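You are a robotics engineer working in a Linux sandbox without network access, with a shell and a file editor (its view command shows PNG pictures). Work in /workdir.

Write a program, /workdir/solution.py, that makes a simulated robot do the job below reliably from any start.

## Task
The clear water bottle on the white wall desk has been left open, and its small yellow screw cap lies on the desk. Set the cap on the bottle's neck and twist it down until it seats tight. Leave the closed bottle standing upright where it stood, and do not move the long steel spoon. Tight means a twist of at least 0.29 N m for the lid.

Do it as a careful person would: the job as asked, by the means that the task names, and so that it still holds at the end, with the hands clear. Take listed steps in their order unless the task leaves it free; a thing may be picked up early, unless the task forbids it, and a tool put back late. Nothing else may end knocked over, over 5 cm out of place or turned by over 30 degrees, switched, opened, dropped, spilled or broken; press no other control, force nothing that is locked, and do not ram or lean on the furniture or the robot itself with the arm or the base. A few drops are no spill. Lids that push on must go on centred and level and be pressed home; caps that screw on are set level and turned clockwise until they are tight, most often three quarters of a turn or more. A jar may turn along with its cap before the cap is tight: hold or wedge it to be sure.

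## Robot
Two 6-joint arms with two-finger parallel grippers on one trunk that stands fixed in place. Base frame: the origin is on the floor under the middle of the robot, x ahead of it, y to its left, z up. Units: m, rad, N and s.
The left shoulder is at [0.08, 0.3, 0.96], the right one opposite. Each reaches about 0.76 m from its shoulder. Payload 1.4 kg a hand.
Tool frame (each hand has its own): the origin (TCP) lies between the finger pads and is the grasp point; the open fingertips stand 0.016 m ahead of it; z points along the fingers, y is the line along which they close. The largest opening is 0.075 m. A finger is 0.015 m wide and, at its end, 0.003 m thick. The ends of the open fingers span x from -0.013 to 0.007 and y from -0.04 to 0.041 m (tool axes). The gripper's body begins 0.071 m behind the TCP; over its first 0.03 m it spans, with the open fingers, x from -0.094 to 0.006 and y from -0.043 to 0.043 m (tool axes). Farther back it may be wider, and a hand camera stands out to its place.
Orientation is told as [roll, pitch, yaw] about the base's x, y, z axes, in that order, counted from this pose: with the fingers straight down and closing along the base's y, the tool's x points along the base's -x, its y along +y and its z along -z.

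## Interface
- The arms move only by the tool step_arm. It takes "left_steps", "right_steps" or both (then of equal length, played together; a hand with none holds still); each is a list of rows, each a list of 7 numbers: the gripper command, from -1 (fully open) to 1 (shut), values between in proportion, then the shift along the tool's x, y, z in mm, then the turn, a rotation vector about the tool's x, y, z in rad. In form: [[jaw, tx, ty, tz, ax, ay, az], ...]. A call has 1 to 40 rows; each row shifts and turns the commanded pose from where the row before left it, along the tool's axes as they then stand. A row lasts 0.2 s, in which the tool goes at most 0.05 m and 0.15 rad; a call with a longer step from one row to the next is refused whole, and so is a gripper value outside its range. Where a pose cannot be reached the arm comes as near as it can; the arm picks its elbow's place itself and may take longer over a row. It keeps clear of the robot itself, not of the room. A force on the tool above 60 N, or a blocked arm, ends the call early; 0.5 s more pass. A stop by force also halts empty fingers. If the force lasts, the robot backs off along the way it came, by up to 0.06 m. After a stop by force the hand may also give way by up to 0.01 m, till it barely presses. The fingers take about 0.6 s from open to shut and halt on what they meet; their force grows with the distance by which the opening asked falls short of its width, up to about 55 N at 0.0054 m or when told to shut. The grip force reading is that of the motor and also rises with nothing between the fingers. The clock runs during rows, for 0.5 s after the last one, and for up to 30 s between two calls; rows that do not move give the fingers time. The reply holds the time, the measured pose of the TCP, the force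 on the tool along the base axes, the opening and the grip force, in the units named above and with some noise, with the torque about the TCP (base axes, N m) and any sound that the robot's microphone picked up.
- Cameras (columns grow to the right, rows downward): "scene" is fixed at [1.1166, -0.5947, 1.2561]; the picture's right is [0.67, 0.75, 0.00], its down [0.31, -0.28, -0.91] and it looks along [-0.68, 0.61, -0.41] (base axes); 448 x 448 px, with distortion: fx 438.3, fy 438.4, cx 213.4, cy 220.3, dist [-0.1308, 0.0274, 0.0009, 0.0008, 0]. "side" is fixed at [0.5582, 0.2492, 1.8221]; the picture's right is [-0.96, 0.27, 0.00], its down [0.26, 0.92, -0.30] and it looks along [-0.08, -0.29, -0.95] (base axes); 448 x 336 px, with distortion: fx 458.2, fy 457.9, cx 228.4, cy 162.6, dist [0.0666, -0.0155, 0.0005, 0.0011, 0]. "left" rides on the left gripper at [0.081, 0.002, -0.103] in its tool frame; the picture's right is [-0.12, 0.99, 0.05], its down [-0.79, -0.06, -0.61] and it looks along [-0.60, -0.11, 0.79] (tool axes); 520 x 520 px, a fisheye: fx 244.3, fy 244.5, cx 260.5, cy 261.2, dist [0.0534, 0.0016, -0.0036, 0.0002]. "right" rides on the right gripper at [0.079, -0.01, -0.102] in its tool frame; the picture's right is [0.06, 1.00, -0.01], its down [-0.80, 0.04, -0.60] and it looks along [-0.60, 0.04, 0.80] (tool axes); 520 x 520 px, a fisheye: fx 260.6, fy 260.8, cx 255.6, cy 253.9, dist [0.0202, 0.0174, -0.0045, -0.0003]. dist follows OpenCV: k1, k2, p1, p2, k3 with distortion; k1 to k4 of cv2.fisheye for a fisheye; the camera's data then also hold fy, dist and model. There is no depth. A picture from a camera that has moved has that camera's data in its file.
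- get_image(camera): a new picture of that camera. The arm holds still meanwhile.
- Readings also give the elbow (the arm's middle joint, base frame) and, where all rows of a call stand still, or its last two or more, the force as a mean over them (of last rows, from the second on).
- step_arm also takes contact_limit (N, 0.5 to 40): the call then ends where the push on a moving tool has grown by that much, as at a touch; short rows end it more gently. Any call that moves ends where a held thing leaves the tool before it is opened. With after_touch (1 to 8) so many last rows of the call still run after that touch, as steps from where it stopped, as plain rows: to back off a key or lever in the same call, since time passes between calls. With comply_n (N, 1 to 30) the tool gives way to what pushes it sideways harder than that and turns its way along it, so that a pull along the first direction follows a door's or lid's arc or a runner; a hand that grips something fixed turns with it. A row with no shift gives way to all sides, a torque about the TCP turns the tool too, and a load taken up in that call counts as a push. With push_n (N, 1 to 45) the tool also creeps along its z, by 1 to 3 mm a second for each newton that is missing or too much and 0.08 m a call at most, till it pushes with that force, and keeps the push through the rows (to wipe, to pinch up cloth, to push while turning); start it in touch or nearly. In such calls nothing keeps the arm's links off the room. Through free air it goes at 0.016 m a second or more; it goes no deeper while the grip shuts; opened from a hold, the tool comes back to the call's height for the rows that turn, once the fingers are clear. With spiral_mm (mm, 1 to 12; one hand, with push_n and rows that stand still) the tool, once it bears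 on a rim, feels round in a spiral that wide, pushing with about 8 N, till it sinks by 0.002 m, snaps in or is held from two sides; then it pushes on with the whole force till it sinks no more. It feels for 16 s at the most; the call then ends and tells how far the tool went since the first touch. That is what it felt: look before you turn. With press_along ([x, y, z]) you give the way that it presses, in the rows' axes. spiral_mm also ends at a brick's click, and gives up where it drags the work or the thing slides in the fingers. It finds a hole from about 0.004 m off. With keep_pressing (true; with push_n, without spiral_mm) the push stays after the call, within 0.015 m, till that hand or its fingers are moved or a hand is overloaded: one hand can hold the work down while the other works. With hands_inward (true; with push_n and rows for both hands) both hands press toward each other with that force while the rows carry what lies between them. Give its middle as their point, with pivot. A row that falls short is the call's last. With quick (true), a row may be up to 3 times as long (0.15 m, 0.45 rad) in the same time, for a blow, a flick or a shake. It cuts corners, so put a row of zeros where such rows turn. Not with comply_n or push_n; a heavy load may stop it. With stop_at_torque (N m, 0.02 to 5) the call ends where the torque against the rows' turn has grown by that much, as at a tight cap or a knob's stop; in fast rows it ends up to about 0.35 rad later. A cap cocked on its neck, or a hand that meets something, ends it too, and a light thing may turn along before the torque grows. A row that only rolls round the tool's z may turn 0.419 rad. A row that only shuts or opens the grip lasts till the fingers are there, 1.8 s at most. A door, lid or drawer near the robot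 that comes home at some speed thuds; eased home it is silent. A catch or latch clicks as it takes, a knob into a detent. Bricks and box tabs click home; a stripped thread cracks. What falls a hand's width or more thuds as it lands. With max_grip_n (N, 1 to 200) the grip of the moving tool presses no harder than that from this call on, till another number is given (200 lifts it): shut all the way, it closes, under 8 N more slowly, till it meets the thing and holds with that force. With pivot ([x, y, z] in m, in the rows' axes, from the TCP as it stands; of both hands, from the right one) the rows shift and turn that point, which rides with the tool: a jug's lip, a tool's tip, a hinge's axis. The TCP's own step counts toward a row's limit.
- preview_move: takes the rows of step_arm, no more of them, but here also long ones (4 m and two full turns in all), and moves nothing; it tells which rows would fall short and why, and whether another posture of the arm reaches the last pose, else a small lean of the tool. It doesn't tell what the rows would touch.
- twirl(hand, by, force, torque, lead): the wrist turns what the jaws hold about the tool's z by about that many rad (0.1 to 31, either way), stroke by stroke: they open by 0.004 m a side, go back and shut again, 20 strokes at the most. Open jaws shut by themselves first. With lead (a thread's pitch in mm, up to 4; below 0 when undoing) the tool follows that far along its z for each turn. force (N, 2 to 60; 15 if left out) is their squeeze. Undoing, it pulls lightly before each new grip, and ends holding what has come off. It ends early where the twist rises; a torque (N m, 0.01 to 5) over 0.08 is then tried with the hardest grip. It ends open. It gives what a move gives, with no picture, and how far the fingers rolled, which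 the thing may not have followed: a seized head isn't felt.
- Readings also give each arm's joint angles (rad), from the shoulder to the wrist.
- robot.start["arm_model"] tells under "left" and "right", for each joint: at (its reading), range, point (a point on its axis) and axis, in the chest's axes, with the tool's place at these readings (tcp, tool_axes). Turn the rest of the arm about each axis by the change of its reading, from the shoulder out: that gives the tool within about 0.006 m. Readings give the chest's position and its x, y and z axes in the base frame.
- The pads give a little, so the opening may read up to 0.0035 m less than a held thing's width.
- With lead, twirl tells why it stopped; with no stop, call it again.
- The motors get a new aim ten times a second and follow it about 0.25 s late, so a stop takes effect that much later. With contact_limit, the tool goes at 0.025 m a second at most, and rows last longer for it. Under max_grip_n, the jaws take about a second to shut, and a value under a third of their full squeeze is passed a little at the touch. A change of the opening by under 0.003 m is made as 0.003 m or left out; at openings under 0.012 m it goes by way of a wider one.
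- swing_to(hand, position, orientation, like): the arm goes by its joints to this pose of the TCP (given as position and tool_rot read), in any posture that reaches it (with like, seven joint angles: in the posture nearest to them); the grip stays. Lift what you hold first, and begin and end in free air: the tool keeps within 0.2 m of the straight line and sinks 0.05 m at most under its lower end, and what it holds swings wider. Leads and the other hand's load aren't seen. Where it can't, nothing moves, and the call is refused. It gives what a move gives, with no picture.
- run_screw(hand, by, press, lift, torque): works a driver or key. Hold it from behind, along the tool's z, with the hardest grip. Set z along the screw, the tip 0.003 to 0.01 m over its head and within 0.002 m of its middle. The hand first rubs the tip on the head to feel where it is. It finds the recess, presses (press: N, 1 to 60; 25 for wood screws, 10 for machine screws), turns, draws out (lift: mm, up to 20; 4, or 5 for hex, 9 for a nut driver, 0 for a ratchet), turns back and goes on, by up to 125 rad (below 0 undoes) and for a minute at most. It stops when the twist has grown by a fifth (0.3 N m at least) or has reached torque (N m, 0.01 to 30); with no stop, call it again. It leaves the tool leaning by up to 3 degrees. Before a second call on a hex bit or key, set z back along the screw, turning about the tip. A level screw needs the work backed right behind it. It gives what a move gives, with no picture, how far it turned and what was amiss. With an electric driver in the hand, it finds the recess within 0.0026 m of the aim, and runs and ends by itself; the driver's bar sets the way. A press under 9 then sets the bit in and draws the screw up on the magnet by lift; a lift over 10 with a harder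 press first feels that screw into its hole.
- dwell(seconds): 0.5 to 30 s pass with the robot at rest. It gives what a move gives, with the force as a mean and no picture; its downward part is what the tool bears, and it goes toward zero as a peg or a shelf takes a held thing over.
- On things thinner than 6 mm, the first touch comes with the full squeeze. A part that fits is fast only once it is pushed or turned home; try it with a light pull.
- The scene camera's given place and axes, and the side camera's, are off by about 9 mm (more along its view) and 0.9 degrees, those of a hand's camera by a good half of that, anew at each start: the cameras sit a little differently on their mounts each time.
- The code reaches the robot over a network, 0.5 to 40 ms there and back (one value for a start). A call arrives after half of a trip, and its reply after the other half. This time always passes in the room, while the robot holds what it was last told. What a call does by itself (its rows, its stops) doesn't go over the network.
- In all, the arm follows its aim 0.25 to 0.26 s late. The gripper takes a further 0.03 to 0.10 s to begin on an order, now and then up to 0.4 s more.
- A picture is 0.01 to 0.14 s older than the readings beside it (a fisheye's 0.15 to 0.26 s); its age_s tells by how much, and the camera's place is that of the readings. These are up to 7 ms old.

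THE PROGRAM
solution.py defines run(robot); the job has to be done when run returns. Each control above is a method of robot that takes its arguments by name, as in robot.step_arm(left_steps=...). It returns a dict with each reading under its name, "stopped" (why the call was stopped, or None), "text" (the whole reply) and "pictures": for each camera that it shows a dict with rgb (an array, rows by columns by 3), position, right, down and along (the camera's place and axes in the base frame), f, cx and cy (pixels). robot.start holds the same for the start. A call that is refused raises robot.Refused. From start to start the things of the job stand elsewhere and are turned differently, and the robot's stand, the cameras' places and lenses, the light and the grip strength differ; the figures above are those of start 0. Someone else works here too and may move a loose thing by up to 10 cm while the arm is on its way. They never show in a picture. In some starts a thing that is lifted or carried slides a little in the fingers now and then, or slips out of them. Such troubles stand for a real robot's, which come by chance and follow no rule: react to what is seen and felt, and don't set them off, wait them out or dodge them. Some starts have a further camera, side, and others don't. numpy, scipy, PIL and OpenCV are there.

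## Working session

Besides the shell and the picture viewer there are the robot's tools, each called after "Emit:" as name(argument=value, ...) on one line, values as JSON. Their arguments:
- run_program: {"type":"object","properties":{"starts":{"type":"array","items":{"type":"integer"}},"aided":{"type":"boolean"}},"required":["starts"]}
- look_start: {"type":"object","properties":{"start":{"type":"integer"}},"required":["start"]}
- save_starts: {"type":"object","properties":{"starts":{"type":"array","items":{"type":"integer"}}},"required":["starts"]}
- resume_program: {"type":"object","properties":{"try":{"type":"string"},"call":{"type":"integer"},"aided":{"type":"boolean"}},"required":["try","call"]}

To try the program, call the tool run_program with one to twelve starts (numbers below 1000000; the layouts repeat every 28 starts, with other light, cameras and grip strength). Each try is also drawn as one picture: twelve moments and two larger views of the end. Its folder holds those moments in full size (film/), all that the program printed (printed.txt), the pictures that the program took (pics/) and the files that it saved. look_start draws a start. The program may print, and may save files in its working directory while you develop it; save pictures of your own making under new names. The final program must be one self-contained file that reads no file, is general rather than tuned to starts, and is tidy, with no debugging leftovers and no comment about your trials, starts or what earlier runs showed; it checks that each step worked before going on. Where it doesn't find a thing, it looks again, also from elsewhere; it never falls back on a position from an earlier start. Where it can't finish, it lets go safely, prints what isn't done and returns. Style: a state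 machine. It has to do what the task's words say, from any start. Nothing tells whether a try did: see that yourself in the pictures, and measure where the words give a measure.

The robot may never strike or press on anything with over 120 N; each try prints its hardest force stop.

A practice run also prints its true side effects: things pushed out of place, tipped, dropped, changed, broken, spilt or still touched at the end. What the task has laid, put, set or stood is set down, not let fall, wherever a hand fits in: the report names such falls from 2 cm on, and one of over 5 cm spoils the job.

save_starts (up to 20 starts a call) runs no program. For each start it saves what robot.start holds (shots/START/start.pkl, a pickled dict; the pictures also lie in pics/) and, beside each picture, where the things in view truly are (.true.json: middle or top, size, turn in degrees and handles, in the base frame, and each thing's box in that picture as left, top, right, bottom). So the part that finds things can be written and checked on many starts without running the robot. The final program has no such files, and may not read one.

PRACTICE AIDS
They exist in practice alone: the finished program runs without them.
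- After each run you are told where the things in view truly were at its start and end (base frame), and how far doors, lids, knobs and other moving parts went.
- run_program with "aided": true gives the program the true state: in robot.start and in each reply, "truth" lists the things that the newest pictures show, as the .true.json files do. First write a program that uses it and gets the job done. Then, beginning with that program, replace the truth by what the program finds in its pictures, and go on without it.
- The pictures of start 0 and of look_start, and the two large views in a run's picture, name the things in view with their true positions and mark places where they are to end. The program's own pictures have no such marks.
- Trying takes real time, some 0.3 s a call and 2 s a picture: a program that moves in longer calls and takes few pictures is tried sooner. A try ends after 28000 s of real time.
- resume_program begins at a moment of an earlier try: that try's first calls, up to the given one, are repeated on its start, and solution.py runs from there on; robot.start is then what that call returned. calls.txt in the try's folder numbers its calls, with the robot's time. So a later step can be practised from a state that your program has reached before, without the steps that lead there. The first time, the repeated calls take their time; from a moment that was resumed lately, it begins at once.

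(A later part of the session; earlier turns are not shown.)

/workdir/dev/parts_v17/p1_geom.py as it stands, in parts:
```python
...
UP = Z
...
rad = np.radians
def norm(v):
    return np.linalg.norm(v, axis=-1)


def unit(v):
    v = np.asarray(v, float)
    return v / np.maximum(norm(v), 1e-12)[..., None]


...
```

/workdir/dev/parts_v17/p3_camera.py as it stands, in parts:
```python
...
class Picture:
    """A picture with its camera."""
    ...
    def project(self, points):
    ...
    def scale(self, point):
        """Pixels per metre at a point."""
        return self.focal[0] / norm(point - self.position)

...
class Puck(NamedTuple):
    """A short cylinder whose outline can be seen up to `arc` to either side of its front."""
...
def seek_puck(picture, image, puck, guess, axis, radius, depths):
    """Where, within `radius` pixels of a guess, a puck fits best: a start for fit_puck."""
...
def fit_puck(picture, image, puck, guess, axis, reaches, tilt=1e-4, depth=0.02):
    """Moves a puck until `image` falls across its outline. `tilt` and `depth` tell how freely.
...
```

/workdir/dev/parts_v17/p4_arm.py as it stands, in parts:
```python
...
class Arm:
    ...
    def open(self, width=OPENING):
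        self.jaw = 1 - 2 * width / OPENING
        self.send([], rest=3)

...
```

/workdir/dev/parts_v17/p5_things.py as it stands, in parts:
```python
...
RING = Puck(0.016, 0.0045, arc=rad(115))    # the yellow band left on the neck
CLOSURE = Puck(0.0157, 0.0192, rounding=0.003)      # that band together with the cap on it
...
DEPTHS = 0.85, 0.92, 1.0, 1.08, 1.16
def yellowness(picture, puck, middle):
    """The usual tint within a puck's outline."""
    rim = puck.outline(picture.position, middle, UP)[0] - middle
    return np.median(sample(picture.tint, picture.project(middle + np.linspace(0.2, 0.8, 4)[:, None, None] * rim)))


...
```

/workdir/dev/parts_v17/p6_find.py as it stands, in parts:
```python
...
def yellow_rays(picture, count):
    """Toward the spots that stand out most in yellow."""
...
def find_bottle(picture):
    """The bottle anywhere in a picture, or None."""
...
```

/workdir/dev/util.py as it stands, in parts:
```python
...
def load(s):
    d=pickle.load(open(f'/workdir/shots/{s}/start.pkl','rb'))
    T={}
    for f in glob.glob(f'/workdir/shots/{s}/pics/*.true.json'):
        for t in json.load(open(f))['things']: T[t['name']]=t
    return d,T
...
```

```bash
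cd /workdir/dev && ls set | tr '\n' ' ' && cat > t44.py <<'E'
# survey pictures: candidates of find_bottle
from lib import *
import sys
from multiprocessing import Pool
cv2.setNumThreads(1)
def one(f):
    out=[]
    for run,s,tag,c,i,p,ring,lid in pickle.load(open(f,'rb')):
        if tag not in('survey','leave'): continue
        P=Picture(p); cands=[]
        fb=globals()['fit_bottle']
        def spy(*a,**k):
            b=fb(*a,**k); cands.append(b); return b
        globals()['fit_bottle']=spy
        find_bottle(P); globals()['fit_bottle']=fb
        ang=lambda b:np.degrees(np.arccos(np.clip(unit(b.ring-P.position)@unit(ring-P.position),-1,1)))
        capped=lid is not None and norm(lid-ring)<0.02
        out.append((run,s,tag,c,i,capped,norm(ring-P.position),[(b.match,ang(b),norm(b.ring-P.position)/norm(ring-P.position),b.capped,*P.project(b.ring)) for b in cands]))
    return out
with Pool(2) as p: R=sum(p.map(one,sorted(glob.glob('set/*.pkl')),1),[])
pickle.dump(R,open(sys.argv[1],'wb'))
E
cat > t45.py <<'E'
import pickle,sys,numpy as np
R=pickle.load(open(sys.argv[1],'rb'))
good=[];bad=[];wrong=0
for run,s,tag,c,i,capped,d,C in R:
    g=[x for x in C if x[1]<8 and abs(np.log(x[2]))<0.15]; b=[x for x in C if x not in g]
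    G=max(g,default=(0,0,0,None)); B=max(b,default=(0,0,0))
    good.append(G[0]);bad.append(B[0]); wrong+=G[0]>0.4 and G[3]!=capped
    if len(sys.argv)>2 and (G[0]<float(sys.argv[2]) or B[0]>0.35 or G[3]!=capped): print(f'{run} {s}:{tag}:{c}:{i}',capped,round(d,2),'good',round(G[0],2),G[3],'bad',np.round(B[:3],2))
print(len(R),'good pct',np.percentile(good,[2,5,10,25,50]).round(2),'bad pct',np.percentile(bad,[50,90,95,98,100]).round(2),'wrong class',wrong, 'found',np.mean(np.array(good)>0.5).round(3),np.mean(np.array(good)>0.4).round(3))
E
export OMP_NUM_THREADS=1 OPENBLAS_NUM_THREADS=1; time python t44.py /tmp/r0.pkl; python t45.py /tmp/r0.pkl 0.5
```

```text
14_24.pkl 14_3.pkl 15_56.pkl 16_60.pkl 16_61.pkl 16_65.pkl 16_66.pkl 16_67.pkl 16_68.pkl 17_70.pkl 17_71.pkl 17_72.pkl 17_73.pkl 17_74.pkl 17_75.pkl 17_76.pkl 17_77.pkl 17_78.pkl 17_81.pkl 17_82.pkl 17_83.pkl 18_101.pkl 18_105.pkl 18_106.pkl 18_108.pkl 18_112.pkl 18_114.pkl 18_123.pkl 18_136.pkl 18_84.pkl 18_86.pkl 18_87.pkl 18_95.pkl 20_140.pkl 20_142.pkl 20_151.pkl 20_156.pkl 20_157.pkl 20_161.pkl 21_168.pkl 21_170.pkl 21_179.pkl 21_187.pkl 21_189.pkl 14 24:survey:left:0 False 0.55 good 0 None bad [0 0 0]
14 24:survey:right:0 False 0.36 good 0 None bad [0 0 0]
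14 24:survey:right:1 False 0.33 good 0 None bad [0 0 0]
14 24:survey:right:2 False 0.44 good 0 None bad [0 0 0]
14 24:leave:right:0 True 0.36 good 0 None bad [0 0 0]
14 24:leave:left:0 True 0.54 good 0 None bad [0 0 0]
14 3:survey:left:0 False 0.38 good 0 None bad [0 0 0]
14 3:survey:right:0 False 0.64 good 0 None bad [0 0 0]
14 3:survey:left:1 False 0.39 good 0 None bad [0 0 0]
14 3:survey:left:2 False 0.42 good 0 None bad [0 0 0]
14 3:leave:left:0 True 0.37 good 0 None bad [0 0 0]
14 3:leave:right:0 True 0.64 good 0 None bad [0 0 0]
15 56:survey:left:0 False 0.34 good 0 None bad [0 0 0]
15 56:survey:right:0 False 0.61 good 0 None bad [0 0 0]
15 56:survey:left:1 False 0.34 good 0 None bad [0 0 0]
15 56:survey:left:2 False 0.4 good 0 None bad [0 0 0]
15 56:leave:left:0 True 0.33 good 0 None bad [0 0 0]
15 56:leave:right:0 True 0.61 good 0 None bad [0 0 0]
16 60:survey:left:0 False 0.29 good 0 None bad [0 0 0]
16 60:survey:right:0 False 0.7 good 0 None bad [0 0 0]
16 60:survey:left:1 False 0.38 good 0 None bad [0 0 0]
16 60:survey:left:2 False 0.32 good 0 None bad [0 0 0]
16 60:leave:left:0 True 0.3 good 0 None bad [0 0 0]
16 60:leave:right:0 True 0.7 good 0 None bad [0 0 0]
16 61:survey:left:0 False 0.31 good 0 None bad [0 0 0]
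16 61:survey:right:0 False 0.63 good 0 None bad [0 0 0]
16 61:survey:left:1 False 0.34 good 0 None bad [0 0 0]
16 61:survey:left:2 False 0.36 good 0 None bad [0 0 0]
16 61:leave:left:0 True 0.31 good 0 None bad [0 0 0]
16 61:leave:right:0 True 0.63 good 0 None bad [0 0 0]
16 65:survey:left:0 False 0.47 good 0 None bad [0 0 0]
16 65:survey:right:0 False 0.62 good 0 None bad [0 0 0]
16 65:survey:left:1 False 0.44 good 0 None bad [0 0 0]
16 65:survey:left:2 False 0.53 good 0 None bad [0 0 0]
16 65:survey:left:3 True 0.37 good 0 None bad [0 0 0]
16 65:survey:right:1 True 0.62 good 0 None bad [0 0 0]
16 65:survey:left:4 True 0.37 good 0 None bad [0 0 0]
16 65:survey:left:5 True 0.43 good 0 None bad [0 0 0]
16 65:leave:left:0 True 0.48 good 0 None bad [0 0 0]
16 65:leave:right:0 True 0.62 good 0 None bad [0 0 0]
16 66:survey:left:0 False 0.45 good 0 None bad [0 0 0]
16 66:survey:right:0 False 0.67 good 0 None bad [0 0 0]
16 66:survey:left:1 False 0.46 good 0 None bad [0 0 0]
16 66:survey:left:2 False 0.49 good 0 None bad [0 0 0]
16 66:survey:left:3 False 0.37 good 0 None bad [0 0 0]
16 66:survey:right:1 False 0.64 good 0 None bad [0 0 0]
16 66:survey:left:4 False 0.38 good 0 None bad [0 0 0]
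16 66:survey:left:5 False 0.41 good 0 None bad [0 0 0]
16 66:leave:left:0 True 0.46 good 0 None bad [0 0 0]
16 66:leave:right:0 True 0.67 good 0 None bad [0 0 0]
16 67:survey:left:0 False 0.27 good 0 None bad [0 0 0]
16 67:survey:right:0 False 0.64 good 0 None bad [0 0 0]
16 67:survey:left:1 False 0.33 good 0 None bad [0 0 0]
16 67:survey:left:2 False 0.32 good 0 None bad [0 0 0]
16 67:leave:left:0 True 0.27 good 0 None bad [0 0 0]
16 67:leave:right:0 True 0.64 good 0 None bad [0 0 0]
16 68:survey:left:0 False 0.33 good 0 None bad [0 0 0]
16 68:survey:right:0 False 0.55 good 0 None bad [0 0 0]
16 68:survey:left:1 False 0.31 good 0 None bad [0 0 0]
16 68:survey:left:2 False 0.4 good 0 None bad [0 0 0]
16 68:leave:left:0 True 0.33 good 0 None bad [0 0 0]
16 68:leave:right:0 True 0.55 good 0 None bad [0 0 0]
17 70:survey:left:0 False 0.4 good 0 None bad [0 0 0]
17 70:survey:right:0 False 0.67 good 0 None bad [0 0 0]
17 70:survey:left:1 False 0.42 good 0 None bad [0 0 0]
17 70:survey:left:2 False 0.43 good 0 None bad [0 0 0]
17 70:leave:left:0 True 0.4 good 0 None bad [0 0 0]
17 70:leave:right:0 True 0.67 good 0 None bad [0 0 0]
17 71:survey:left:0 False 0.36 good 0 None bad [0 0 0]
17 71:survey:right:0 False 0.54 good 0 None bad [0 0 0]
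17 71:survey:left:1 False 0.33 good 0 None bad [0 0 0]
17 71:survey:left:2 False 0.45 good 0 None bad [0 0 0]
17 71:survey:left:3 False 0.35 good 0 None bad [0 0 0]
17 71:survey:right:1 False 0.54 good 0 None bad [0 0 0]
17 71:survey:left:4 False 0.32 good 0 None bad [0 0 0]
17 71:survey:left:5 False 0.44 good 0 None bad [0 0 0]
17 71:leave:left:0 True 0.36 good 0 None bad [0 0 0]
17 71:leave:right:0 True 0.54 good 0 None bad [0 0 0]
17 72:survey:left:0 False 0.36 good 0 None bad [0 0 0]
17 72:survey:right:0 False 0.62 good 0 None bad [0 0 0]
17 72:survey:left:1 False 0.36 good 0 None bad [0 0 0]
17 72:survey:left:2 False 0.41 good 0 None bad [0 0 0]
17 72:leave:left:0 True 0.35 good 0 None bad [0 0 0]
17 72:leave:right:0 True 0.61 good 0 None bad [0 0 0]
17 73:survey:left:0 False 0.29 good 0 None bad [0 0 0]
17 73:survey:right:0 False 0.68 good 0 None bad [0 0 0]
17 73:survey:left:1 False 0.36 good 0 None bad [0 0 0]
17 73:survey:left:2 False 0.32 good 0 None bad [0 0 0]
17 73:leave:left:0 True 0.29 good 0 None bad [0 0 0]
17 73:leave:right:0 True 0.68 good 0 None bad [0 0 0]
17 74:survey:left:0 False 0.34 good 0 None bad [0 0 0]
17 74:survey:right:0 False 0.56 good 0 None bad [0 0 0]
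17 74:survey:left:1 False 0.32 good 0 None bad [0 0 0]
17 74:survey:left:2 False 0.42 good 0 None bad [0 0 0]
17 74:leave:left:0 True 0.34 good 0 None bad [0 0 0]
17 74:leave:right:0 True 0.56 good 0 None bad [0 0 0]
17 75:survey:left:0 False 0.43 good 0 None bad [0 0 0]
17 75:survey:right:0 False 0.46 good 0 None bad [0 0 0]
17 75:survey:left:1 False 0.35 good 0 None bad [0 0 0]
17 75:survey:left:2 False 0.53 good 0 None bad [0 0 0]
17 75:leave:left:0 True 0.43 good 0 None bad [0 0 0]
17 75:leave:right:0 True 0.46 good 0 None bad [0 0 0]
17 76:survey:left:0 False 0.37 good 0 None bad [0 0 0]
17 76:survey:right:0 False 0.69 good 0 None bad [0 0 0]
17 76:survey:left:1 False 0.41 good 0 None bad [0 0 0]
17 76:survey:left:2 False 0.4 good 0 None bad [0 0 0]
17 76:leave:left:0 True 0.37 good 0 None bad [0 0 0]
17 76:leave:right:0 True 0.69 good 0 None bad [0 0 0]
17 77:survey:left:0 False 0.36 good 0 None bad [0 0 0]
17 77:survey:right:0 False 0.43 good 0 None bad [0 0 0]
17 77:survey:left:1 False 0.26 good 0 None bad [0 0 0]
17 77:survey:left:2 False 0.48 good 0 None bad [0 0 0]
17 77:leave:left:0 True 0.36 good 0 None bad [0 0 0]
17 77:leave:right:0 True 0.43 good 0 None bad [0 0 0]
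17 78:survey:left:0 False 0.33 good 0 None bad [0 0 0]
17 78:survey:right:0 False 0.65 good 0 None bad [0 0 0]
17 78:survey:left:1 False 0.37 good 0 None bad [0 0 0]
17 78:survey:left:2 False 0.36 good 0 None bad [0 0 0]
17 78:leave:left:0 True 0.33 good 0 None bad [0 0 0]
17 78:leave:right:0 True 0.65 good 0 None bad [0 0 0]
17 81:survey:left:0 False 0.38 good 0 None bad [0 0 0]
17 81:survey:right:0 False 0.63 good 0 None bad [0 0 0]
17 81:survey:left:1 False 0.39 good 0 None bad [0 0 0]
17 81:survey:left:2 False 0.42 good 0 None bad [0 0 0]
17 81:leave:left:0 True 0.37 good 0 None bad [0 0 0]
17 81:leave:right:0 True 0.63 good 0 None bad [0 0 0]
17 82:survey:left:0 False 0.42 good 0 None bad [0 0 0]
17 82:survey:right:0 False 0.67 good 0 None bad [0 0 0]
17 82:survey:left:1 False 0.43 good 0 None bad [0 0 0]
17 82:survey:left:2 False 0.45 good 0 None bad [0 0 0]
17 82:survey:left:3 False 0.41 good 0 None bad [0 0 0]
17 82:survey:right:1 False 0.67 good 0 None bad [0 0 0]
17 82:survey:left:4 False 0.43 good 0 None bad [0 0 0]
17 82:survey:left:5 False 0.45 good 0 None bad [0 0 0]
17 82:survey:left:6 False 0.4 good 0 None bad [0 0 0]
17 82:survey:right:2 False 0.67 good 0 None bad [0 0 0]
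17 82:survey:left:7 False 0.42 good 0 None bad [0 0 0]
17 82:survey:left:8 False 0.44 good 0 None bad [0 0 0]
17 82:leave:left:0 True 0.42 good 0 None bad [0 0 0]
17 82:leave:right:0 True 0.68 good 0 None bad [0 0 0]
17 83:survey:left:0 False 0.34 good 0 None bad [0 0 0]
17 83:survey:right:0 False 0.5 good 0 None bad [0 0 0]
17 83:survey:left:1 False 0.29 good 0 None bad [0 0 0]
17 83:survey:left:2 False 0.43 good 0 None bad [0 0 0]
17 83:leave:left:0 True 0.34 good 0 None bad [0 0 0]
17 83:leave:right:0 True 0.5 good 0 None bad [0 0 0]
18 101:survey:left:0 False 0.28 good 0 None bad [0 0 0]
18 101:survey:right:0 False 0.68 good 0 None bad [0 0 0]
18 101:survey:left:1 False 0.35 good 0 None bad [0 0 0]
18 101:survey:left:2 False 0.31 good 0 None bad [0 0 0]
18 101:leave:left:0 True 0.28 good 0 None bad [0 0 0]
18 101:leave:right:0 True 0.67 good 0 None bad [0 0 0]
18 105:survey:left:0 False 0.37 good 0 None bad [0 0 0]
18 105:survey:right:0 False 0.41 good 0 None bad [0 0 0]
18 105:survey:left:1 False 0.27 good 0 None bad [0 0 0]
18 105:survey:left:2 False 0.48 good 0 None bad [0 0 0]
18 105:leave:left:0 True 0.37 good 0 None bad [0 0 0]
18 105:leave:right:0 True 0.41 good 0 None bad [0 0 0]
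18 106:survey:left:0 False 0.34 good 0 None bad [0 0 0]
18 106:survey:right:0 False 0.67 good 0 None bad [0 0 0]
18 106:survey:left:1 False 0.38 good 0 None bad [0 0 0]
18 106:survey:left:2 False 0.37 good 0 None bad [0 0 0]
18 106:leave:left:0 True 0.34 good 0 None bad [0 0 0]
18 106:leave:right:0 True 0.67 good 0 None bad [0 0 0]
18 108:survey:left:0 False 0.53 good 0 None bad [0 0 0]
18 108:survey:right:0 False 0.35 good 0 None bad [0 0 0]
18 108:survey:right:1 False 0.32 good 0 None bad [0 0 0]
18 108:survey:right:2 False 0.43 good 0 None bad [0 0 0]
18 108:leave:right:0 True 0.35 good 0 None bad [0 0 0]
18 108:leave:left:0 True 0.53 good 0 None bad [0 0 0]
18 112:survey:left:0 False 0.32 good 0 None bad [0 0 0]
18 112:survey:right:0 False 0.61 good 0 None bad [0 0 0]
18 112:survey:left:1 False 0.33 good 0 None bad [0 0 0]
18 112:survey:left:2 False 0.38 good 0 None bad [0 0 0]
18 112:leave:left:0 True 0.32 good 0 None bad [0 0 0]
18 112:leave:right:0 True 0.61 good 0 None bad [0 0 0]
18 114:survey:left:0 False 0.33 good 0 None bad [0 0 0]
18 114:survey:right:0 False 0.66 good 0 None bad [0 0 0]
18 114:survey:left:1 False 0.37 good 0 None bad [0 0 0]
18 114:survey:left:2 False 0.37 good 0 None bad [0 0 0]
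18 114:leave:left:0 True 0.33 good 0 None bad [0 0 0]
18 114:leave:right:0 True 0.66 good 0 None bad [0 0 0]
18 123:survey:left:0 False 0.28 good 0 None bad [0 0 0]
18 123:survey:right:0 False 0.65 good 0 None bad [0 0 0]
18 123:survey:left:1 False 0.34 good 0 None bad [0 0 0]
18 123:survey:left:2 False 0.33 good 0 None bad [0 0 0]
18 123:leave:left:0 True 0.28 good 0 None bad [0 0 0]
18 123:leave:right:0 True 0.65 good 0 None bad [0 0 0]
18 136:survey:left:0 False 0.54 good 0 None bad [0 0 0]
18 136:survey:right:0 False 0.35 good 0 None bad [0 0 0]
18 136:survey:right:1 False 0.32 good 0 None bad [0 0 0]
18 136:survey:right:2 False 0.43 good 0 None bad [0 0 0]
18 136:leave:right:0 True 0.35 good 0 None bad [0 0 0]
18 136:leave:left:0 True 0.54 good 0 None bad [0 0 0]
18 84:survey:left:0 False 0.34 good 0 None bad [0 0 0]
18 84:survey:right:0 False 0.6 good 0 None bad [0 0 0]
18 84:survey:left:1 False 0.34 good 0 None bad [0 0 0]
18 84:survey:left:2 False 0.4 good 0 None bad [0 0 0]
18 84:leave:left:0 True 0.33 good 0 None bad [0 0 0]
18 84:leave:right:0 True 0.59 good 0 None bad [0 0 0]
18 86:survey:left:0 False 0.33 good 0 None bad [0 0 0]
18 86:survey:right:0 False 0.67 good 0 None bad [0 0 0]
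18 86:survey:left:1 False 0.37 good 0 None bad [0 0 0]
18 86:survey:left:2 False 0.36 good 0 None bad [0 0 0]
18 86:leave:left:0 True 0.33 good 0 None bad [0 0 0]
18 86:leave:right:0 True 0.66 good 0 None bad [0 0 0]
18 87:survey:left:0 False 0.38 good 0 None bad [0 0 0]
18 87:survey:right:0 False 0.63 good 0 None bad [0 0 0]
18 87:survey:left:1 False 0.39 good 0 None bad [0 0 0]
18 87:survey:left:2 False 0.43 good 0 None bad [0 0 0]
18 87:leave:left:0 True 0.38 good 0 None bad [0 0 0]
18 87:leave:right:0 True 0.63 good 0 None bad [0 0 0]
18 95:survey:left:0 False 0.28 good 0 None bad [0 0 0]
18 95:survey:right:0 False 0.64 good 0 None bad [0 0 0]
18 95:survey:left:1 False 0.33 good 0 None bad [0 0 0]
18 95:survey:left:2 False 0.33 good 0 None bad [0 0 0]
18 95:leave:left:0 True 0.28 good 0 None bad [0 0 0]
18 95:leave:right:0 True 0.64 good 0 None bad [0 0 0]
20 140:survey:left:0 False 0.34 good 0 None bad [0 0 0]
20 140:survey:right:0 False 0.61 good 0 None bad [0 0 0]
20 140:survey:left:1 False 0.35 good 0 None bad [0 0 0]
20 140:survey:left:2 False 0.4 good 0 None bad [0 0 0]
20 140:survey:left:3 False 0.36 good 0 None bad [0 0 0]
20 140:survey:right:1 False 0.64 good 0 None bad [0 0 0]
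20 140:survey:left:4 False 0.36 good 0 None bad [0 0 0]
20 140:survey:left:5 False 0.42 good 0 None bad [0 0 0]
20 140:survey:left:6 False 0.33 good 0 None bad [0 0 0]
20 140:survey:right:2 False 0.59 good 0 None bad [0 0 0]
20 140:survey:left:7 False 0.35 good 0 None bad [0 0 0]
20 140:survey:left:8 False 0.39 good 0 None bad [0 0 0]
20 140:survey:left:9 False 0.34 good 0 None bad [0 0 0]
20 140:survey:right:3 False 0.62 good 0 None bad [0 0 0]
20 140:survey:left:10 False 0.33 good 0 None bad [0 0 0]
20 140:survey:left:11 False 0.41 good 0 None bad [0 0 0]
20 140:leave:left:0 True 0.34 good 0 None bad [0 0 0]
20 140:leave:right:0 True 0.62 good 0 None bad [0 0 0]
20 142:survey:left:0 False 0.33 good 0 None bad [0 0 0]
20 142:survey:right:0 False 0.67 good 0 None bad [0 0 0]
20 142:survey:left:1 False 0.37 good 0 None bad [0 0 0]
20 142:survey:left:2 False 0.36 good 0 None bad [0 0 0]
20 142:survey:left:3 False 0.35 good 0 None bad [0 0 0]
20 142:survey:right:1 False 0.69 good 0 None bad [0 0 0]
20 142:survey:left:4 False 0.38 good 0 None bad [0 0 0]
20 142:survey:left:5 False 0.38 good 0 None bad [0 0 0]
20 142:leave:left:0 True 0.35 good 0 None bad [0 0 0]
20 142:leave:right:0 True 0.69 good 0 None bad [0 0 0]
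20 151:survey:left:0 False 0.28 good 0 None bad [0 0 0]
20 151:survey:right:0 False 0.65 good 0 None bad [0 0 0]
20 151:survey:left:1 False 0.33 good 0 None bad [0 0 0]
20 151:survey:left:2 False 0.33 good 0 None bad [0 0 0]
20 151:survey:left:3 False 0.29 good 0 None bad [0 0 0]
20 151:survey:right:1 False 0.66 good 0 None bad [0 0 0]
20 151:survey:left:4 False 0.33 good 0 None bad [0 0 0]
20 151:survey:left:5 False 0.34 good 0 None bad [0 0 0]
20 151:leave:left:0 True 0.29 good 0 None bad [0 0 0]
20 151:leave:right:0 True 0.66 good 0 None bad [0 0 0]
20 156:survey:left:0 False 0.36 good 0 None bad [0 0 0]
20 156:survey:right:0 False 0.61 good 0 None bad [0 0 0]
20 156:survey:left:1 False 0.36 good 0 None bad [0 0 0]
20 156:survey:left:2 False 0.42 good 0 None bad [0 0 0]
20 156:survey:left:3 False 0.38 good 0 None bad [0 0 0]
20 156:survey:right:1 False 0.64 good 0 None bad [0 0 0]
20 156:survey:left:4 False 0.37 good 0 None bad [0 0 0]
20 156:survey:left:5 False 0.44 good 0 None bad [0 0 0]
20 156:survey:left:6 False 0.33 good 0 None bad [0 0 0]
20 156:survey:right:2 False 0.61 good 0 None bad [0 0 0]
20 156:survey:left:7 False 0.36 good 0 None bad [0 0 0]
20 156:survey:left:8 False 0.38 good 0 None bad [0 0 0]
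20 156:survey:left:9 False 0.34 good 0 None bad [0 0 0]
20 156:survey:right:3 False 0.64 good 0 None bad [0 0 0]
20 156:survey:left:10 False 0.34 good 0 None bad [0 0 0]
20 156:survey:left:11 False 0.4 good 0 None bad [0 0 0]
20 156:leave:left:0 True 0.36 good 0 None bad [0 0 0]
20 156:leave:right:0 True 0.62 good 0 None bad [0 0 0]
20 157:survey:left:0 False 0.27 good 0 None bad [0 0 0]
20 157:survey:right:0 False 0.69 good 0 None bad [0 0 0]
20 157:survey:left:1 False 0.35 good 0 None bad [0 0 0]
20 157:survey:left:2 False 0.31 good 0 None bad [0 0 0]
20 157:survey:left:3 False 0.28 good 0 None bad [0 0 0]
20 157:survey:right:1 False 0.67 good 0 None bad [0 0 0]
20 157:survey:left:4 False 0.36 good 0 None bad [0 0 0]
20 157:survey:left:5 False 0.3 good 0 None bad [0 0 0]
20 157:survey:right:2 False 0.51 good 0 None bad [0 0 0]
20 157:survey:right:3 False 0.79 good 0 None bad [0 0 0]
20 157:survey:left:6 False 0.25 good 0 None bad [0 0 0]
20 157:survey:right:4 False 0.69 good 0 None bad [0 0 0]
20 157:survey:left:7 False 0.32 good 0 None bad [0 0 0]
20 157:survey:left:8 False 0.29 good 0 None bad [0 0 0]
20 157:survey:right:5 False 0.52 good 0 None bad [0 0 0]
20 157:survey:right:6 False 0.82 good 0 None bad [0 0 0]
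20 157:leave:left:0 False 0.29 good 0 None bad [0 0 0]
20 157:leave:right:0 False 0.7 good 0 None bad [0 0 0]
20 161:survey:left:0 False 0.37 good 0 None bad [0 0 0]
20 161:survey:right:0 False 0.43 good 0 None bad [0 0 0]
20 161:survey:left:1 False 0.27 good 0 None bad [0 0 0]
20 161:survey:left:2 False 0.48 good 0 None bad [0 0 0]
20 161:survey:left:3 True 0.39 good 0 None bad [0 0 0]
20 161:survey:right:1 True 0.45 good 0 None bad [0 0 0]
20 161:survey:left:4 True 0.28 good 0 None bad [0 0 0]
20 161:survey:left:5 True 0.5 good 0 None bad [0 0 0]
20 161:survey:left:6 True 0.35 good 0 None bad [0 0 0]
20 161:survey:right:2 True 0.4 good 0 None bad [0 0 0]
20 161:survey:left:7 True 0.26 good 0 None bad [0 0 0]
20 161:survey:left:8 True 0.46 good 0 None bad [0 0 0]
20 161:survey:left:9 True 0.37 good 0 None bad [0 0 0]
20 161:survey:right:3 True 0.44 good 0 None bad [0 0 0]
20 161:survey:left:10 True 0.26 good 0 None bad [0 0 0]
20 161:survey:left:11 True 0.5 good 0 None bad [0 0 0]
20 161:survey:left:12 True 0.37 good 0 None bad [0 0 0]
20 161:survey:right:4 True 0.43 good 0 None bad [0 0 0]
20 161:survey:left:13 True 0.28 good 0 None bad [0 0 0]
20 161:survey:left:14 True 0.48 good 0 None bad [0 0 0]
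20 161:survey:left:15 True 0.35 good 0 None bad [0 0 0]
20 161:survey:right:5 True 0.41 good 0 None bad [0 0 0]
20 161:survey:left:16 True 0.25 good 0 None bad [0 0 0]
20 161:survey:left:17 True 0.47 good 0 None bad [0 0 0]
20 161:survey:left:18 True 0.39 good 0 None bad [0 0 0]
20 161:survey:right:6 True 0.45 good 0 None bad [0 0 0]
20 161:survey:left:19 True 0.28 good 0 None bad [0 0 0]
20 161:survey:left:20 True 0.5 good 0 None bad [0 0 0]
20 161:survey:left:21 False 0.34 good 0 None bad [0 0 0]
20 161:survey:right:7 False 0.42 good 0 None bad [0 0 0]
20 161:survey:left:22 False 0.26 good 0 None bad [0 0 0]
20 161:survey:left:23 False 0.45 good 0 None bad [0 0 0]
20 161:leave:left:0 False 0.36 good 0 None bad [0 0 0]
20 161:leave:right:0 False 0.41 good 0 None bad [0 0 0]
21 168:survey:left:0 False 0.34 good 0 None bad [0 0 0]
21 168:survey:right:0 False 0.6 good 0 None bad [0 0 0]
21 168:survey:left:1 False 0.34 good 0 None bad [0 0 0]
21 168:survey:left:2 False 0.4 good 0 None bad [0 0 0]
21 168:leave:left:0 True 0.34 good 0 None bad [0 0 0]
21 168:leave:right:0 True 0.6 good 0 None bad [0 0 0]
21 170:survey:left:0 False 0.34 good 0 None bad [0 0 0]
21 170:survey:right:0 False 0.67 good 0 None bad [0 0 0]
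21 170:survey:left:1 False 0.38 good 0 None bad [0 0 0]
21 170:survey:left:2 False 0.37 good 0 None bad [0 0 0]
21 170:leave:left:0 True 0.34 good 0 None bad [0 0 0]
21 170:leave:right:0 True 0.68 good 0 None bad [0 0 0]
21 179:survey:left:0 False 0.27 good 0 None bad [0 0 0]
21 179:survey:right:0 False 0.65 good 0 None bad [0 0 0]
21 179:survey:left:1 False 0.32 good 0 None bad [0 0 0]
21 179:survey:left:2 False 0.32 good 0 None bad [0 0 0]
21 179:survey:left:3 False 0.29 good 0 None bad [0 0 0]
21 179:survey:right:1 False 0.67 good 0 None bad [0 0 0]
21 179:survey:left:4 False 0.33 good 0 None bad [0 0 0]
21 179:survey:left:5 False 0.34 good 0 None bad [0 0 0]
21 179:leave:left:0 True 0.29 good 0 None bad [0 0 0]
21 179:leave:right:0 True 0.67 good 0 None bad [0 0 0]
21 187:survey:left:0 False 0.43 good 0 None bad [0 0 0]
21 187:survey:right:0 False 0.47 good 0 None bad [0 0 0]
21 187:survey:left:1 False 0.34 good 0 None bad [0 0 0]
21 187:survey:left:2 False 0.52 good 0 None bad [0 0 0]
21 187:survey:right:1 False 0.37 good 0 None bad [0 0 0]
21 187:survey:right:2 False 0.57 good 0 None bad [0 0 0]
21 187:survey:left:3 True 0.36 good 0 None bad [0 0 0]
21 187:survey:right:3 True 0.59 good 0 None bad [0 0 0]
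21 187:survey:left:4 True 0.33 good 0 None bad [0 0 0]
21 187:survey:left:5 True 0.32 good 0 None bad [0 0 0]
21 187:survey:right:4 True 0.54 good 0 None bad [0 0 0]
21 187:survey:left:6 True 0.32 good 0 None bad [0 0 0]
21 187:survey:left:7 True 0.39 good 0 None bad [0 0 0]
21 187:survey:left:8 True 0.33 good 0 None bad [0 0 0]
21 187:survey:right:5 True 0.58 good 0 None bad [0 0 0]
21 187:survey:left:9 True 0.3 good 0 None bad [0 0 0]
21 187:survey:left:10 True 0.35 good 0 None bad [0 0 0]
21 187:survey:right:6 True 0.57 good 0 None bad [0 0 0]
21 187:survey:left:11 True 0.33 good 0 None bad [0 0 0]
21 187:survey:left:12 True 0.42 good 0 None bad [0 0 0]
21 187:survey:left:13 True 0.31 good 0 None bad [0 0 0]
21 187:survey:right:7 True 0.54 good 0 None bad [0 0 0]
21 187:survey:left:14 True 0.3 good 0 None bad [0 0 0]
21 187:survey:left:15 True 0.39 good 0 None bad [0 0 0]
21 187:survey:left:16 True 0.35 good 0 None bad [0 0 0]
21 187:survey:right:8 True 0.59 good 0 None bad [0 0 0]
21 187:survey:left:17 True 0.32 good 0 None bad [0 0 0]
21 187:survey:left:18 True 0.33 good 0 None bad [0 0 0]
21 187:survey:right:9 True 0.55 good 0 None bad [0 0 0]
21 187:survey:left:19 True 0.33 good 0 None bad [0 0 0]
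21 187:survey:left:20 True 0.4 good 0 None bad [0 0 0]
21 187:leave:left:0 True 0.33 good 0 None bad [0 0 0]
21 187:leave:right:0 True 0.55 good 0 None bad [0 0 0]
21 189:survey:left:0 False 0.37 good 0 None bad [0 0 0]
21 189:survey:right:0 False 0.42 good 0 None bad [0 0 0]
21 189:survey:left:1 False 0.27 good 0 None bad [0 0 0]
21 189:survey:left:2 False 0.48 good 0 None bad [0 0 0]
21 189:survey:left:3 True 0.39 good 0 None bad [0 0 0]
21 189:survey:right:1 True 0.44 good 0 None bad [0 0 0]
21 189:survey:left:4 True 0.28 good 0 None bad [0 0 0]
21 189:survey:left:5 True 0.5 good 0 None bad [0 0 0]
21 189:survey:left:6 True 0.34 good 0 None bad [0 0 0]
21 189:survey:right:2 True 0.4 good 0 None bad [0 0 0]
21 189:survey:left:7 True 0.26 good 0 None bad [0 0 0]
21 189:survey:left:8 True 0.46 good 0 None bad [0 0 0]
21 189:leave:left:0 True 0.35 good 0 None bad [0 0 0]
21 189:leave:right:0 True 0.4 good 0 None bad [0 0 0]
395 good pct [0. 0. 0. 0. 0.] bad pct [0. 0. 0. 0. 0.] wrong class 0 found 0.0 0.0
real	4m0.699s
user	7m11.002s
sys	0m23.418s
```

```bash
cd /workdir/dev && sed -i "s/globals()\['fit_bottle'\]/find_bottle.__globals__['fit_bottle']/g" t44.py && export OMP_NUM_THREADS=1 OPENBLAS_NUM_THREADS=1; time python t44.py /tmp/r0.pkl; python t45.py /tmp/r0.pkl 0.5 | tail -60
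```

```text
18 87:leave:right:0 True 0.63 good 0.4 True bad [ 0.12 74.62  0.53]
18 95:survey:left:0 False 0.28 good 0.87 False bad [ 0.37 33.15  2.8 ]
20 142:survey:right:0 False 0.67 good 0.39 False bad [ 0.11 19.08  0.45]
20 142:survey:right:1 False 0.69 good 0.38 False bad [ 0.13 92.18  0.61]
20 142:survey:left:5 False 0.38 good 0 None bad [ 0.22 40.77  2.71]
20 142:leave:right:0 True 0.69 good 0.33 True bad [ 0.11 86.36  0.69]
20 156:survey:right:0 False 0.61 good 0.45 False bad [ 0.16 68.88  0.3 ]
20 156:survey:right:1 False 0.64 good 0.42 False bad [ 0.15 33.97  0.85]
20 156:survey:right:2 False 0.61 good 0.47 False bad [ 0.13 17.14  0.48]
20 156:survey:right:3 False 0.64 good 0.42 False bad [ 0.14 72.99  0.28]
20 156:leave:right:0 True 0.62 good 0.37 True bad [ 0.15 70.91  0.29]
20 157:survey:right:0 False 0.69 good 0 None bad [0.46 1.35 1.47]
20 157:survey:right:1 False 0.67 good 0 None bad [0.41 1.1  1.48]
20 157:survey:left:5 False 0.3 good 0.69 False bad [ 0.37 22.5   2.43]
20 157:survey:right:2 False 0.51 good 0.35 False bad [ 0.11 52.14  0.27]
20 157:survey:right:3 False 0.79 good 0.28 False bad [ 0.32 80.99  1.66]
20 157:survey:right:4 False 0.69 good 0 None bad [0.31 1.26 1.24]
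20 157:survey:left:8 False 0.29 good 0.69 False bad [ 0.47 23.52  2.4 ]
20 157:survey:right:5 False 0.52 good 0 None bad [ 0.13 77.14  0.43]
20 157:survey:right:6 False 0.82 good 0 None bad [ 0.4  78.97  0.97]
20 157:leave:right:0 False 0.7 good 0 None bad [0.3  1.13 1.22]
20 161:survey:left:4 True 0.28 good 0.62 True bad [ 0.35 29.15  3.12]
20 161:survey:left:9 True 0.37 good 0.57 True bad [ 0.36 30.43  3.09]
20 161:survey:right:4 True 0.43 good 0.09 True bad [ 0.25 10.7   0.59]
20 161:survey:left:13 True 0.28 good 0.65 True bad [ 0.36 30.86  2.95]
20 161:survey:left:19 True 0.28 good 0.61 True bad [ 0.38 28.86  3.08]
21 170:survey:right:0 False 0.67 good 0.43 False bad [ 0.14 37.95  0.77]
21 170:leave:left:0 True 0.34 good 0.76 False bad [ 0.37 24.3   2.73]
21 170:leave:right:0 True 0.68 good 0.36 True bad [ 0.11 87.47  0.76]
21 179:survey:right:0 False 0.65 good 0 None bad [0.3  3.08 1.33]
21 179:survey:left:2 False 0.32 good 0.32 False bad [ 0.34 30.39  2.9 ]
21 179:survey:right:1 False 0.67 good 0 None bad [0.3  3.06 1.3 ]
21 179:survey:left:4 False 0.33 good 0.69 False bad [ 0.36 52.41  2.91]
21 179:leave:right:0 True 0.67 good 0.34 True bad [ 0.12 79.48  0.28]
21 187:survey:left:0 False 0.43 good 0 None bad [0.35 4.91 1.72]
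21 187:survey:right:0 False 0.47 good 0.49 False bad [ 0.21 36.12  0.8 ]
21 187:survey:left:2 False 0.52 good 0 None bad [0.22 9.37 1.27]
21 187:survey:right:2 False 0.57 good 0.46 False bad [ 0.16 22.94  1.62]
21 187:survey:left:3 True 0.36 good 0.57 False bad [ 0.39 17.69  2.44]
21 187:survey:right:3 True 0.59 good 0 None bad [0.15 1.98 0.82]
21 187:survey:left:4 True 0.33 good 0.61 True bad [ 0.39 47.17  2.81]
21 187:survey:right:4 True 0.54 good 0 None bad [0.16 2.11 0.83]
21 187:survey:left:7 True 0.39 good 0 None bad [ 0.3  20.48  1.95]
21 187:survey:left:8 True 0.33 good 0.58 False bad [ 0.19 27.75  2.53]
21 187:survey:right:5 True 0.58 good 0.1 True bad [ 0.15 84.26  0.31]
21 187:survey:left:10 True 0.35 good 0.65 False bad [ 0.24 19.49  1.99]
21 187:survey:right:6 True 0.57 good 0 None bad [0.16 1.89 0.82]
21 187:survey:left:11 True 0.33 good 0.64 True bad [ 0.36 40.34  2.68]
21 187:survey:left:12 True 0.42 good 0.51 False bad [ 0.32 11.6   1.49]
21 187:survey:right:7 True 0.54 good 0.18 True bad [ 0.12 84.55  0.33]
21 187:survey:left:15 True 0.39 good 0.49 False bad [ 0.14 13.7   1.51]
21 187:survey:left:16 True 0.35 good 0.6 False bad [ 0.26 27.21  1.93]
21 187:survey:right:8 True 0.59 good 0 None bad [ 0.14 43.8   0.66]
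21 187:survey:right:9 True 0.55 good 0 None bad [0.15 2.09 0.82]
21 187:survey:left:20 True 0.4 good 0.53 False bad [ 0.31 12.71  1.4 ]
21 187:leave:left:0 True 0.33 good 0.6 False bad [ 0.29 21.02  2.16]
21 187:leave:right:0 True 0.55 good 0.16 True bad [ 0.11 26.43  0.74]
21 189:survey:left:0 False 0.37 good 0.85 False bad [ 0.5  31.57  3.74]
21 189:survey:left:4 True 0.28 good 0.85 True bad [ 0.42 30.14  2.94]
395 good pct [0.   0.   0.36 0.54 0.64] bad pct [0.23 0.35 0.38 0.42 0.5 ] wrong class 10 found 0.79 0.871
real	4m4.312s
user	7m16.292s
sys	0m23.330s
```

```bash
cd /workdir/dev && cat > t46.py <<'E'
# classification margins, guess = best yellow ray near truth
from lib import *
import sys
from multiprocessing import Pool
cv2.setNumThreads(1)
def guess_for(P,ring,capped):
    d=norm(ring-P.position); rays=yellow_rays(P,18); u=unit(ring+0.012*UP-P.position)
    for r in rays:
        if np.arccos(r@u)<max(0.025/d,rad(5)): return P.position+d*r-(0.007*UP if capped else 0)
def one(f):
    out=[]; rng=np.random.default_rng(0)
    for run,s,tag,c,i,p,ring,lid in pickle.load(open(f,'rb')):
        P=Picture(p); d=norm(ring-P.position)
        if d>0.45: continue
        state=0 if lid is None or norm(lid-ring)>0.02 else (1 if lid[2]-ring[2]>0.0128 else 2)
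        g=guess_for(P,ring,state)
        if g is None: continue
        g=g+rng.normal(size=3)*0.005
        row=[]
        for puck,h in ((RING,0),(Puck(0.0157,0.0217,rounding=0.003),0.0086),(CLOSURE,0.0073)):
            st=seek_puck(P,P.yellow,puck,g+h*UP,UP,0.04*P.scale(g),DEPTHS); t=fit_puck(P,P.yellow,puck,st,UP,(3,3,2,2))
            row.append((t.share,yellowness(P,puck,t.point),t.contrast,norm(t.point-P.position)/d))
        out.append((run,s,tag,c,i,state,d,row))
    return out
if __name__=='__main__':
    with Pool(2) as p: R=sum(p.map(one,sorted(glob.glob('set/*.pkl')),1),[])
    pickle.dump(R,open('/tmp/c0.pkl','wb'))
    for tags in (('study',),('bring_cap','resume'),('survey','leave')):
        for state in range(3):
            A=np.array([r[-1] for r in R if r[2] in tags and r[5]==state])
            if not len(A): continue
            print(tags,state,len(A))
            for k in range(3): print('    ',k,'share',np.percentile(A[:,k,0],[0,10,50,90,100]).round(2),'yel',np.percentile(A[:,k,1],[0,10,50,90,100]).round(),'prod',np.percentile(A[:,k,0]*A[:,k,1],[0,10,50,90,100]).round())
E
export OMP_NUM_THREADS=1 OPENBLAS_NUM_THREADS=1; time python t46.py
```

```text
('study',) 0 75
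     0 share [0.84 0.94 1.   1.   1.  ] yel [ 9. 14. 23. 33. 37.] prod [ 9. 14. 22. 32. 37.]
     1 share [0.37 0.45 0.48 0.51 0.64] yel [ 8. 13. 21. 31. 35.] prod [ 3.  6. 10. 15. 18.]
     2 share [0.37 0.44 0.48 0.51 0.63] yel [ 9. 15. 23. 33. 38.] prod [ 4.  7. 11. 16. 19.]
('study',) 1 12
     0 share [0.59 0.59 0.91 0.93 0.93] yel [ 44.  81.  86. 104. 104.] prod [39. 61. 76. 79. 80.]
     1 share [0.88 0.88 0.95 1.   1.  ] yel [ 55.  56.  90.  92. 117.] prod [ 55.  56.  79.  81. 117.]
     2 share [0.73 0.74 0.79 0.96 0.96] yel [ 56.  58.  88.  99. 116.] prod [53. 55. 69. 77. 94.]
('study',) 2 57
     0 share [0.58 0.69 0.89 0.92 0.93] yel [ 26.  48.  87. 127. 141.] prod [ 20.  41.  75.  98. 124.]
     1 share [0.77 0.88 0.95 1.   1.  ] yel [ 71.  80. 100. 134. 147.] prod [ 58.  72.  96. 126. 147.]
     2 share [0.73 0.93 1.   1.   1.  ] yel [ 73.  82. 101. 133. 147.] prod [ 59.  79. 101. 131. 147.]
('bring_cap', 'resume') 0 40
     0 share [0.64 0.79 0.9  1.   1.  ] yel [ 55.  72.  92. 107. 110.] prod [ 49.  63.  82. 100. 107.]
     1 share [0.25 0.38 0.42 0.44 0.5 ] yel [ 5. 14. 22. 33. 46.] prod [ 2.  5.  9. 14. 18.]
     2 share [0.26 0.37 0.44 0.5  0.63] yel [ 8. 14. 25. 39. 46.] prod [ 3.  5. 11. 18. 25.]
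('bring_cap', 'resume') 1 7
     0 share [0.71 0.75 0.82 0.85 0.86] yel [72. 73. 83. 91. 93.] prod [58. 61. 64. 73. 81.]
     1 share [0.74 0.75 0.8  0.86 0.86] yel [50. 54. 69. 77. 85.] prod [38. 41. 56. 63. 68.]
     2 share [0.61 0.62 0.71 0.87 0.93] yel [49. 56. 67. 70. 71.] prod [30. 37. 47. 59. 64.]
('survey', 'leave') 0 172
     0 share [0.45 0.86 0.97 1.   1.  ] yel [12. 21. 37. 55. 91.] prod [12. 20. 34. 52. 62.]
     1 share [0.23 0.41 0.47 0.56 0.74] yel [  3.  16.  26.  37. 143.] prod [ 1.  7. 12. 20. 90.]
     2 share [0.22 0.41 0.48 0.63 0.71] yel [  3.  17.  28.  39. 142.] prod [ 1.  8. 13. 22. 64.]
('survey', 'leave') 1 43
     0 share [0.58 0.62 0.9  0.97 0.99] yel [ 41.  49.  88. 103. 110.] prod [ 40.  45.  70.  82. 102.]
     1 share [0.82 0.86 0.96 1.   1.  ] yel [ 38.  42.  73.  93. 121.] prod [ 31.  40.  67.  91. 121.]
     2 share [0.68 0.73 0.85 0.97 1.  ] yel [ 37.  43.  72.  98. 120.] prod [ 30.  38.  64.  72. 109.]
('survey', 'leave') 2 45
     0 share [0.58 0.68 0.92 0.96 0.97] yel [ 39.  50.  89. 120. 130.] prod [ 29.  46.  79. 101. 118.]
     1 share [0.79 0.92 0.97 1.   1.  ] yel [ 41.  63.  89. 130. 144.] prod [ 38.  58.  87. 121. 140.]
     2 share [0.82 0.92 1.   1.   1.  ] yel [ 43.  65.  89. 130. 143.] prod [ 40.  59.  88. 127. 143.]
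real	0m41.898s
user	1m19.517s
sys	0m2.069s
```

```bash
cd /workdir/dev && python - <<'E'
import pickle,numpy as np
R=pickle.load(open('/tmp/c0.pkl','rb'))
A=np.array([r[-1] for r in R]); st=np.array([r[5] for r in R]); tag=np.array([r[2] for r in R])
c=np.maximum(A[:,1,0],A[:,2,0]); y=A[:,2,1]; r=A[:,0,0]
for name,f in (('c',c),('c-r',c-r),('c-r/2',c-r/2),('c+y/400',c+y/400),('c-r/2+y/400',c-r/2+y/400),('c/r',c/r)):
    for tags in (['study'],['bring_cap','resume'],['survey','leave']):
        m=np.isin(tag,tags)
        print(name,tags[0],'open',np.sort(f[m&(st==0)])[-4:].round(2),'capped',np.sort(f[m&(st>0)])[:4].round(2))
for x in R:
    if x[5]==0 and max(x[-1][1][0],x[-1][2][0])/x[-1][0][0]>0.8: print(x[:7],np.round(x[-1],2).tolist())
m=tag=='study'
print('loose',np.sort((A[:,1,0]-A[:,2,0])[m&(st==1)]).round(2)); print('tight',np.sort((A[:,1,0]-A[:,2,0])[m&(st==2)]).round(2))
E
```

```text
c study open [0.55 0.56 0.62 0.64] capped [0.77 0.79 0.88 0.88]
c bring_cap open [0.5  0.55 0.56 0.63] capped [0.74 0.8  0.84 0.84]
c survey open [0.68 0.68 0.71 0.74] capped [0.82 0.82 0.85 0.85]
c-r study open [-0.42 -0.38 -0.34 -0.27] capped [-0.05 -0.04 -0.04 -0.04]
c-r bring_cap open [-0.29 -0.26 -0.24 -0.23] capped [-0.07 -0.06 -0.01  0.04]
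c-r survey open [-0.04  0.04  0.08  0.14] capped [-0.14 -0.12 -0.11 -0.08]
c-r/2 study open [0.06 0.12 0.14 0.15] capped [0.4  0.41 0.42 0.42]
c-r/2 bring_cap open [0.12 0.13 0.14 0.16] capped [0.34 0.37 0.41 0.45]
c-r/2 survey open [0.28 0.34 0.35 0.4 ] capped [0.34 0.36 0.38 0.4 ]
c+y/400 study open [0.62 0.62 0.69 0.7 ] capped [0.97 1.   1.09 1.1 ]
c+y/400 bring_cap open [0.57 0.59 0.63 0.73] capped [0.87 0.98 1.   1.  ]
c+y/400 survey open [0.82 0.83 0.85 0.99] capped [0.92 0.96 0.98 0.99]
c-r/2+y/400 study open [0.12 0.19 0.2  0.21] capped [0.6  0.63 0.65 0.65]
c-r/2+y/400 bring_cap open [0.16 0.2  0.23 0.23] capped [0.46 0.55 0.58 0.61]
c-r/2+y/400 survey open [0.45 0.45 0.51 0.59] capped [0.44 0.53 0.59 0.59]
c/r study open [0.56 0.62 0.65 0.67] capped [0.94 0.96 0.96 0.96]
c/r bring_cap open [0.63 0.63 0.69 0.7 ] capped [0.92 0.93 0.98 1.05]
c/r survey open [0.91 1.07 1.16 1.26] capped [0.86 0.87 0.89 0.92]
(16, 60, 'survey', 'left', 2, 0, np.float64(0.3191310142909675)) [[0.53, 24.91, 23.32, 0.75], [0.38, 15.57, 17.68, 0.85], [0.67, 16.97, 21.19, 1.37]]
(16, 66, 'survey', 'left', 5, 0, np.float64(0.41169886913150455)) [[0.7, 45.13, 36.54, 1.05], [0.53, 53.47, 31.58, 0.88], [0.63, 66.36, 22.46, 0.95]]
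(17, 75, 'survey', 'left', 0, 0, np.float64(0.43219757150164784)) [[0.59, 37.06, 10.16, 1.18], [0.49, 35.75, 6.17, 1.0], [0.51, 35.96, 7.27, 0.99]]
(20, 142, 'survey', 'left', 5, 0, np.float64(0.3849707850772726)) [[0.52, 90.53, 27.81, 1.15], [0.52, 97.13, 15.34, 0.94], [0.6, 97.9, 15.33, 0.93]]
(21, 179, 'survey', 'left', 2, 0, np.float64(0.3248546723020915)) [[0.45, 55.06, 39.17, 1.14], [0.41, 25.32, 16.2, 0.83], [0.26, 46.09, 35.65, 1.1]]
(21, 179, 'survey', 'left', 5, 0, np.float64(0.3406263588147803)) [[0.68, 83.42, 39.96, 1.22], [0.52, 99.58, 20.73, 1.13], [0.56, 79.73, 20.26, 0.9]]
(21, 187, 'survey', 'left', 0, 0, np.float64(0.42538795963778775)) [[0.62, 76.58, 24.6, 1.19], [0.66, 15.14, 9.66, 1.15], [0.6, 15.09, 11.62, 1.07]]
loose [0.04 0.04 0.05 0.05 0.05 0.1  0.1  0.11 0.14 0.16 0.16 0.19]
tight [-0.15 -0.15 -0.12 -0.12 -0.11 -0.11 -0.1  -0.08 -0.08 -0.08 -0.07 -0.07
 -0.07 -0.07 -0.07 -0.05 -0.05 -0.05 -0.05 -0.05 -0.05 -0.05 -0.04 -0.04
 -0.04 -0.03 -0.03 -0.03 -0.03 -0.03 -0.01 -0.01 -0.01 -0.01 -0.01  0.
  0.    0.    0.    0.    0.    0.    0.    0.    0.    0.    0.    0.
  0.    0.    0.01  0.01  0.01  0.04  0.07  0.08  0.11]
```

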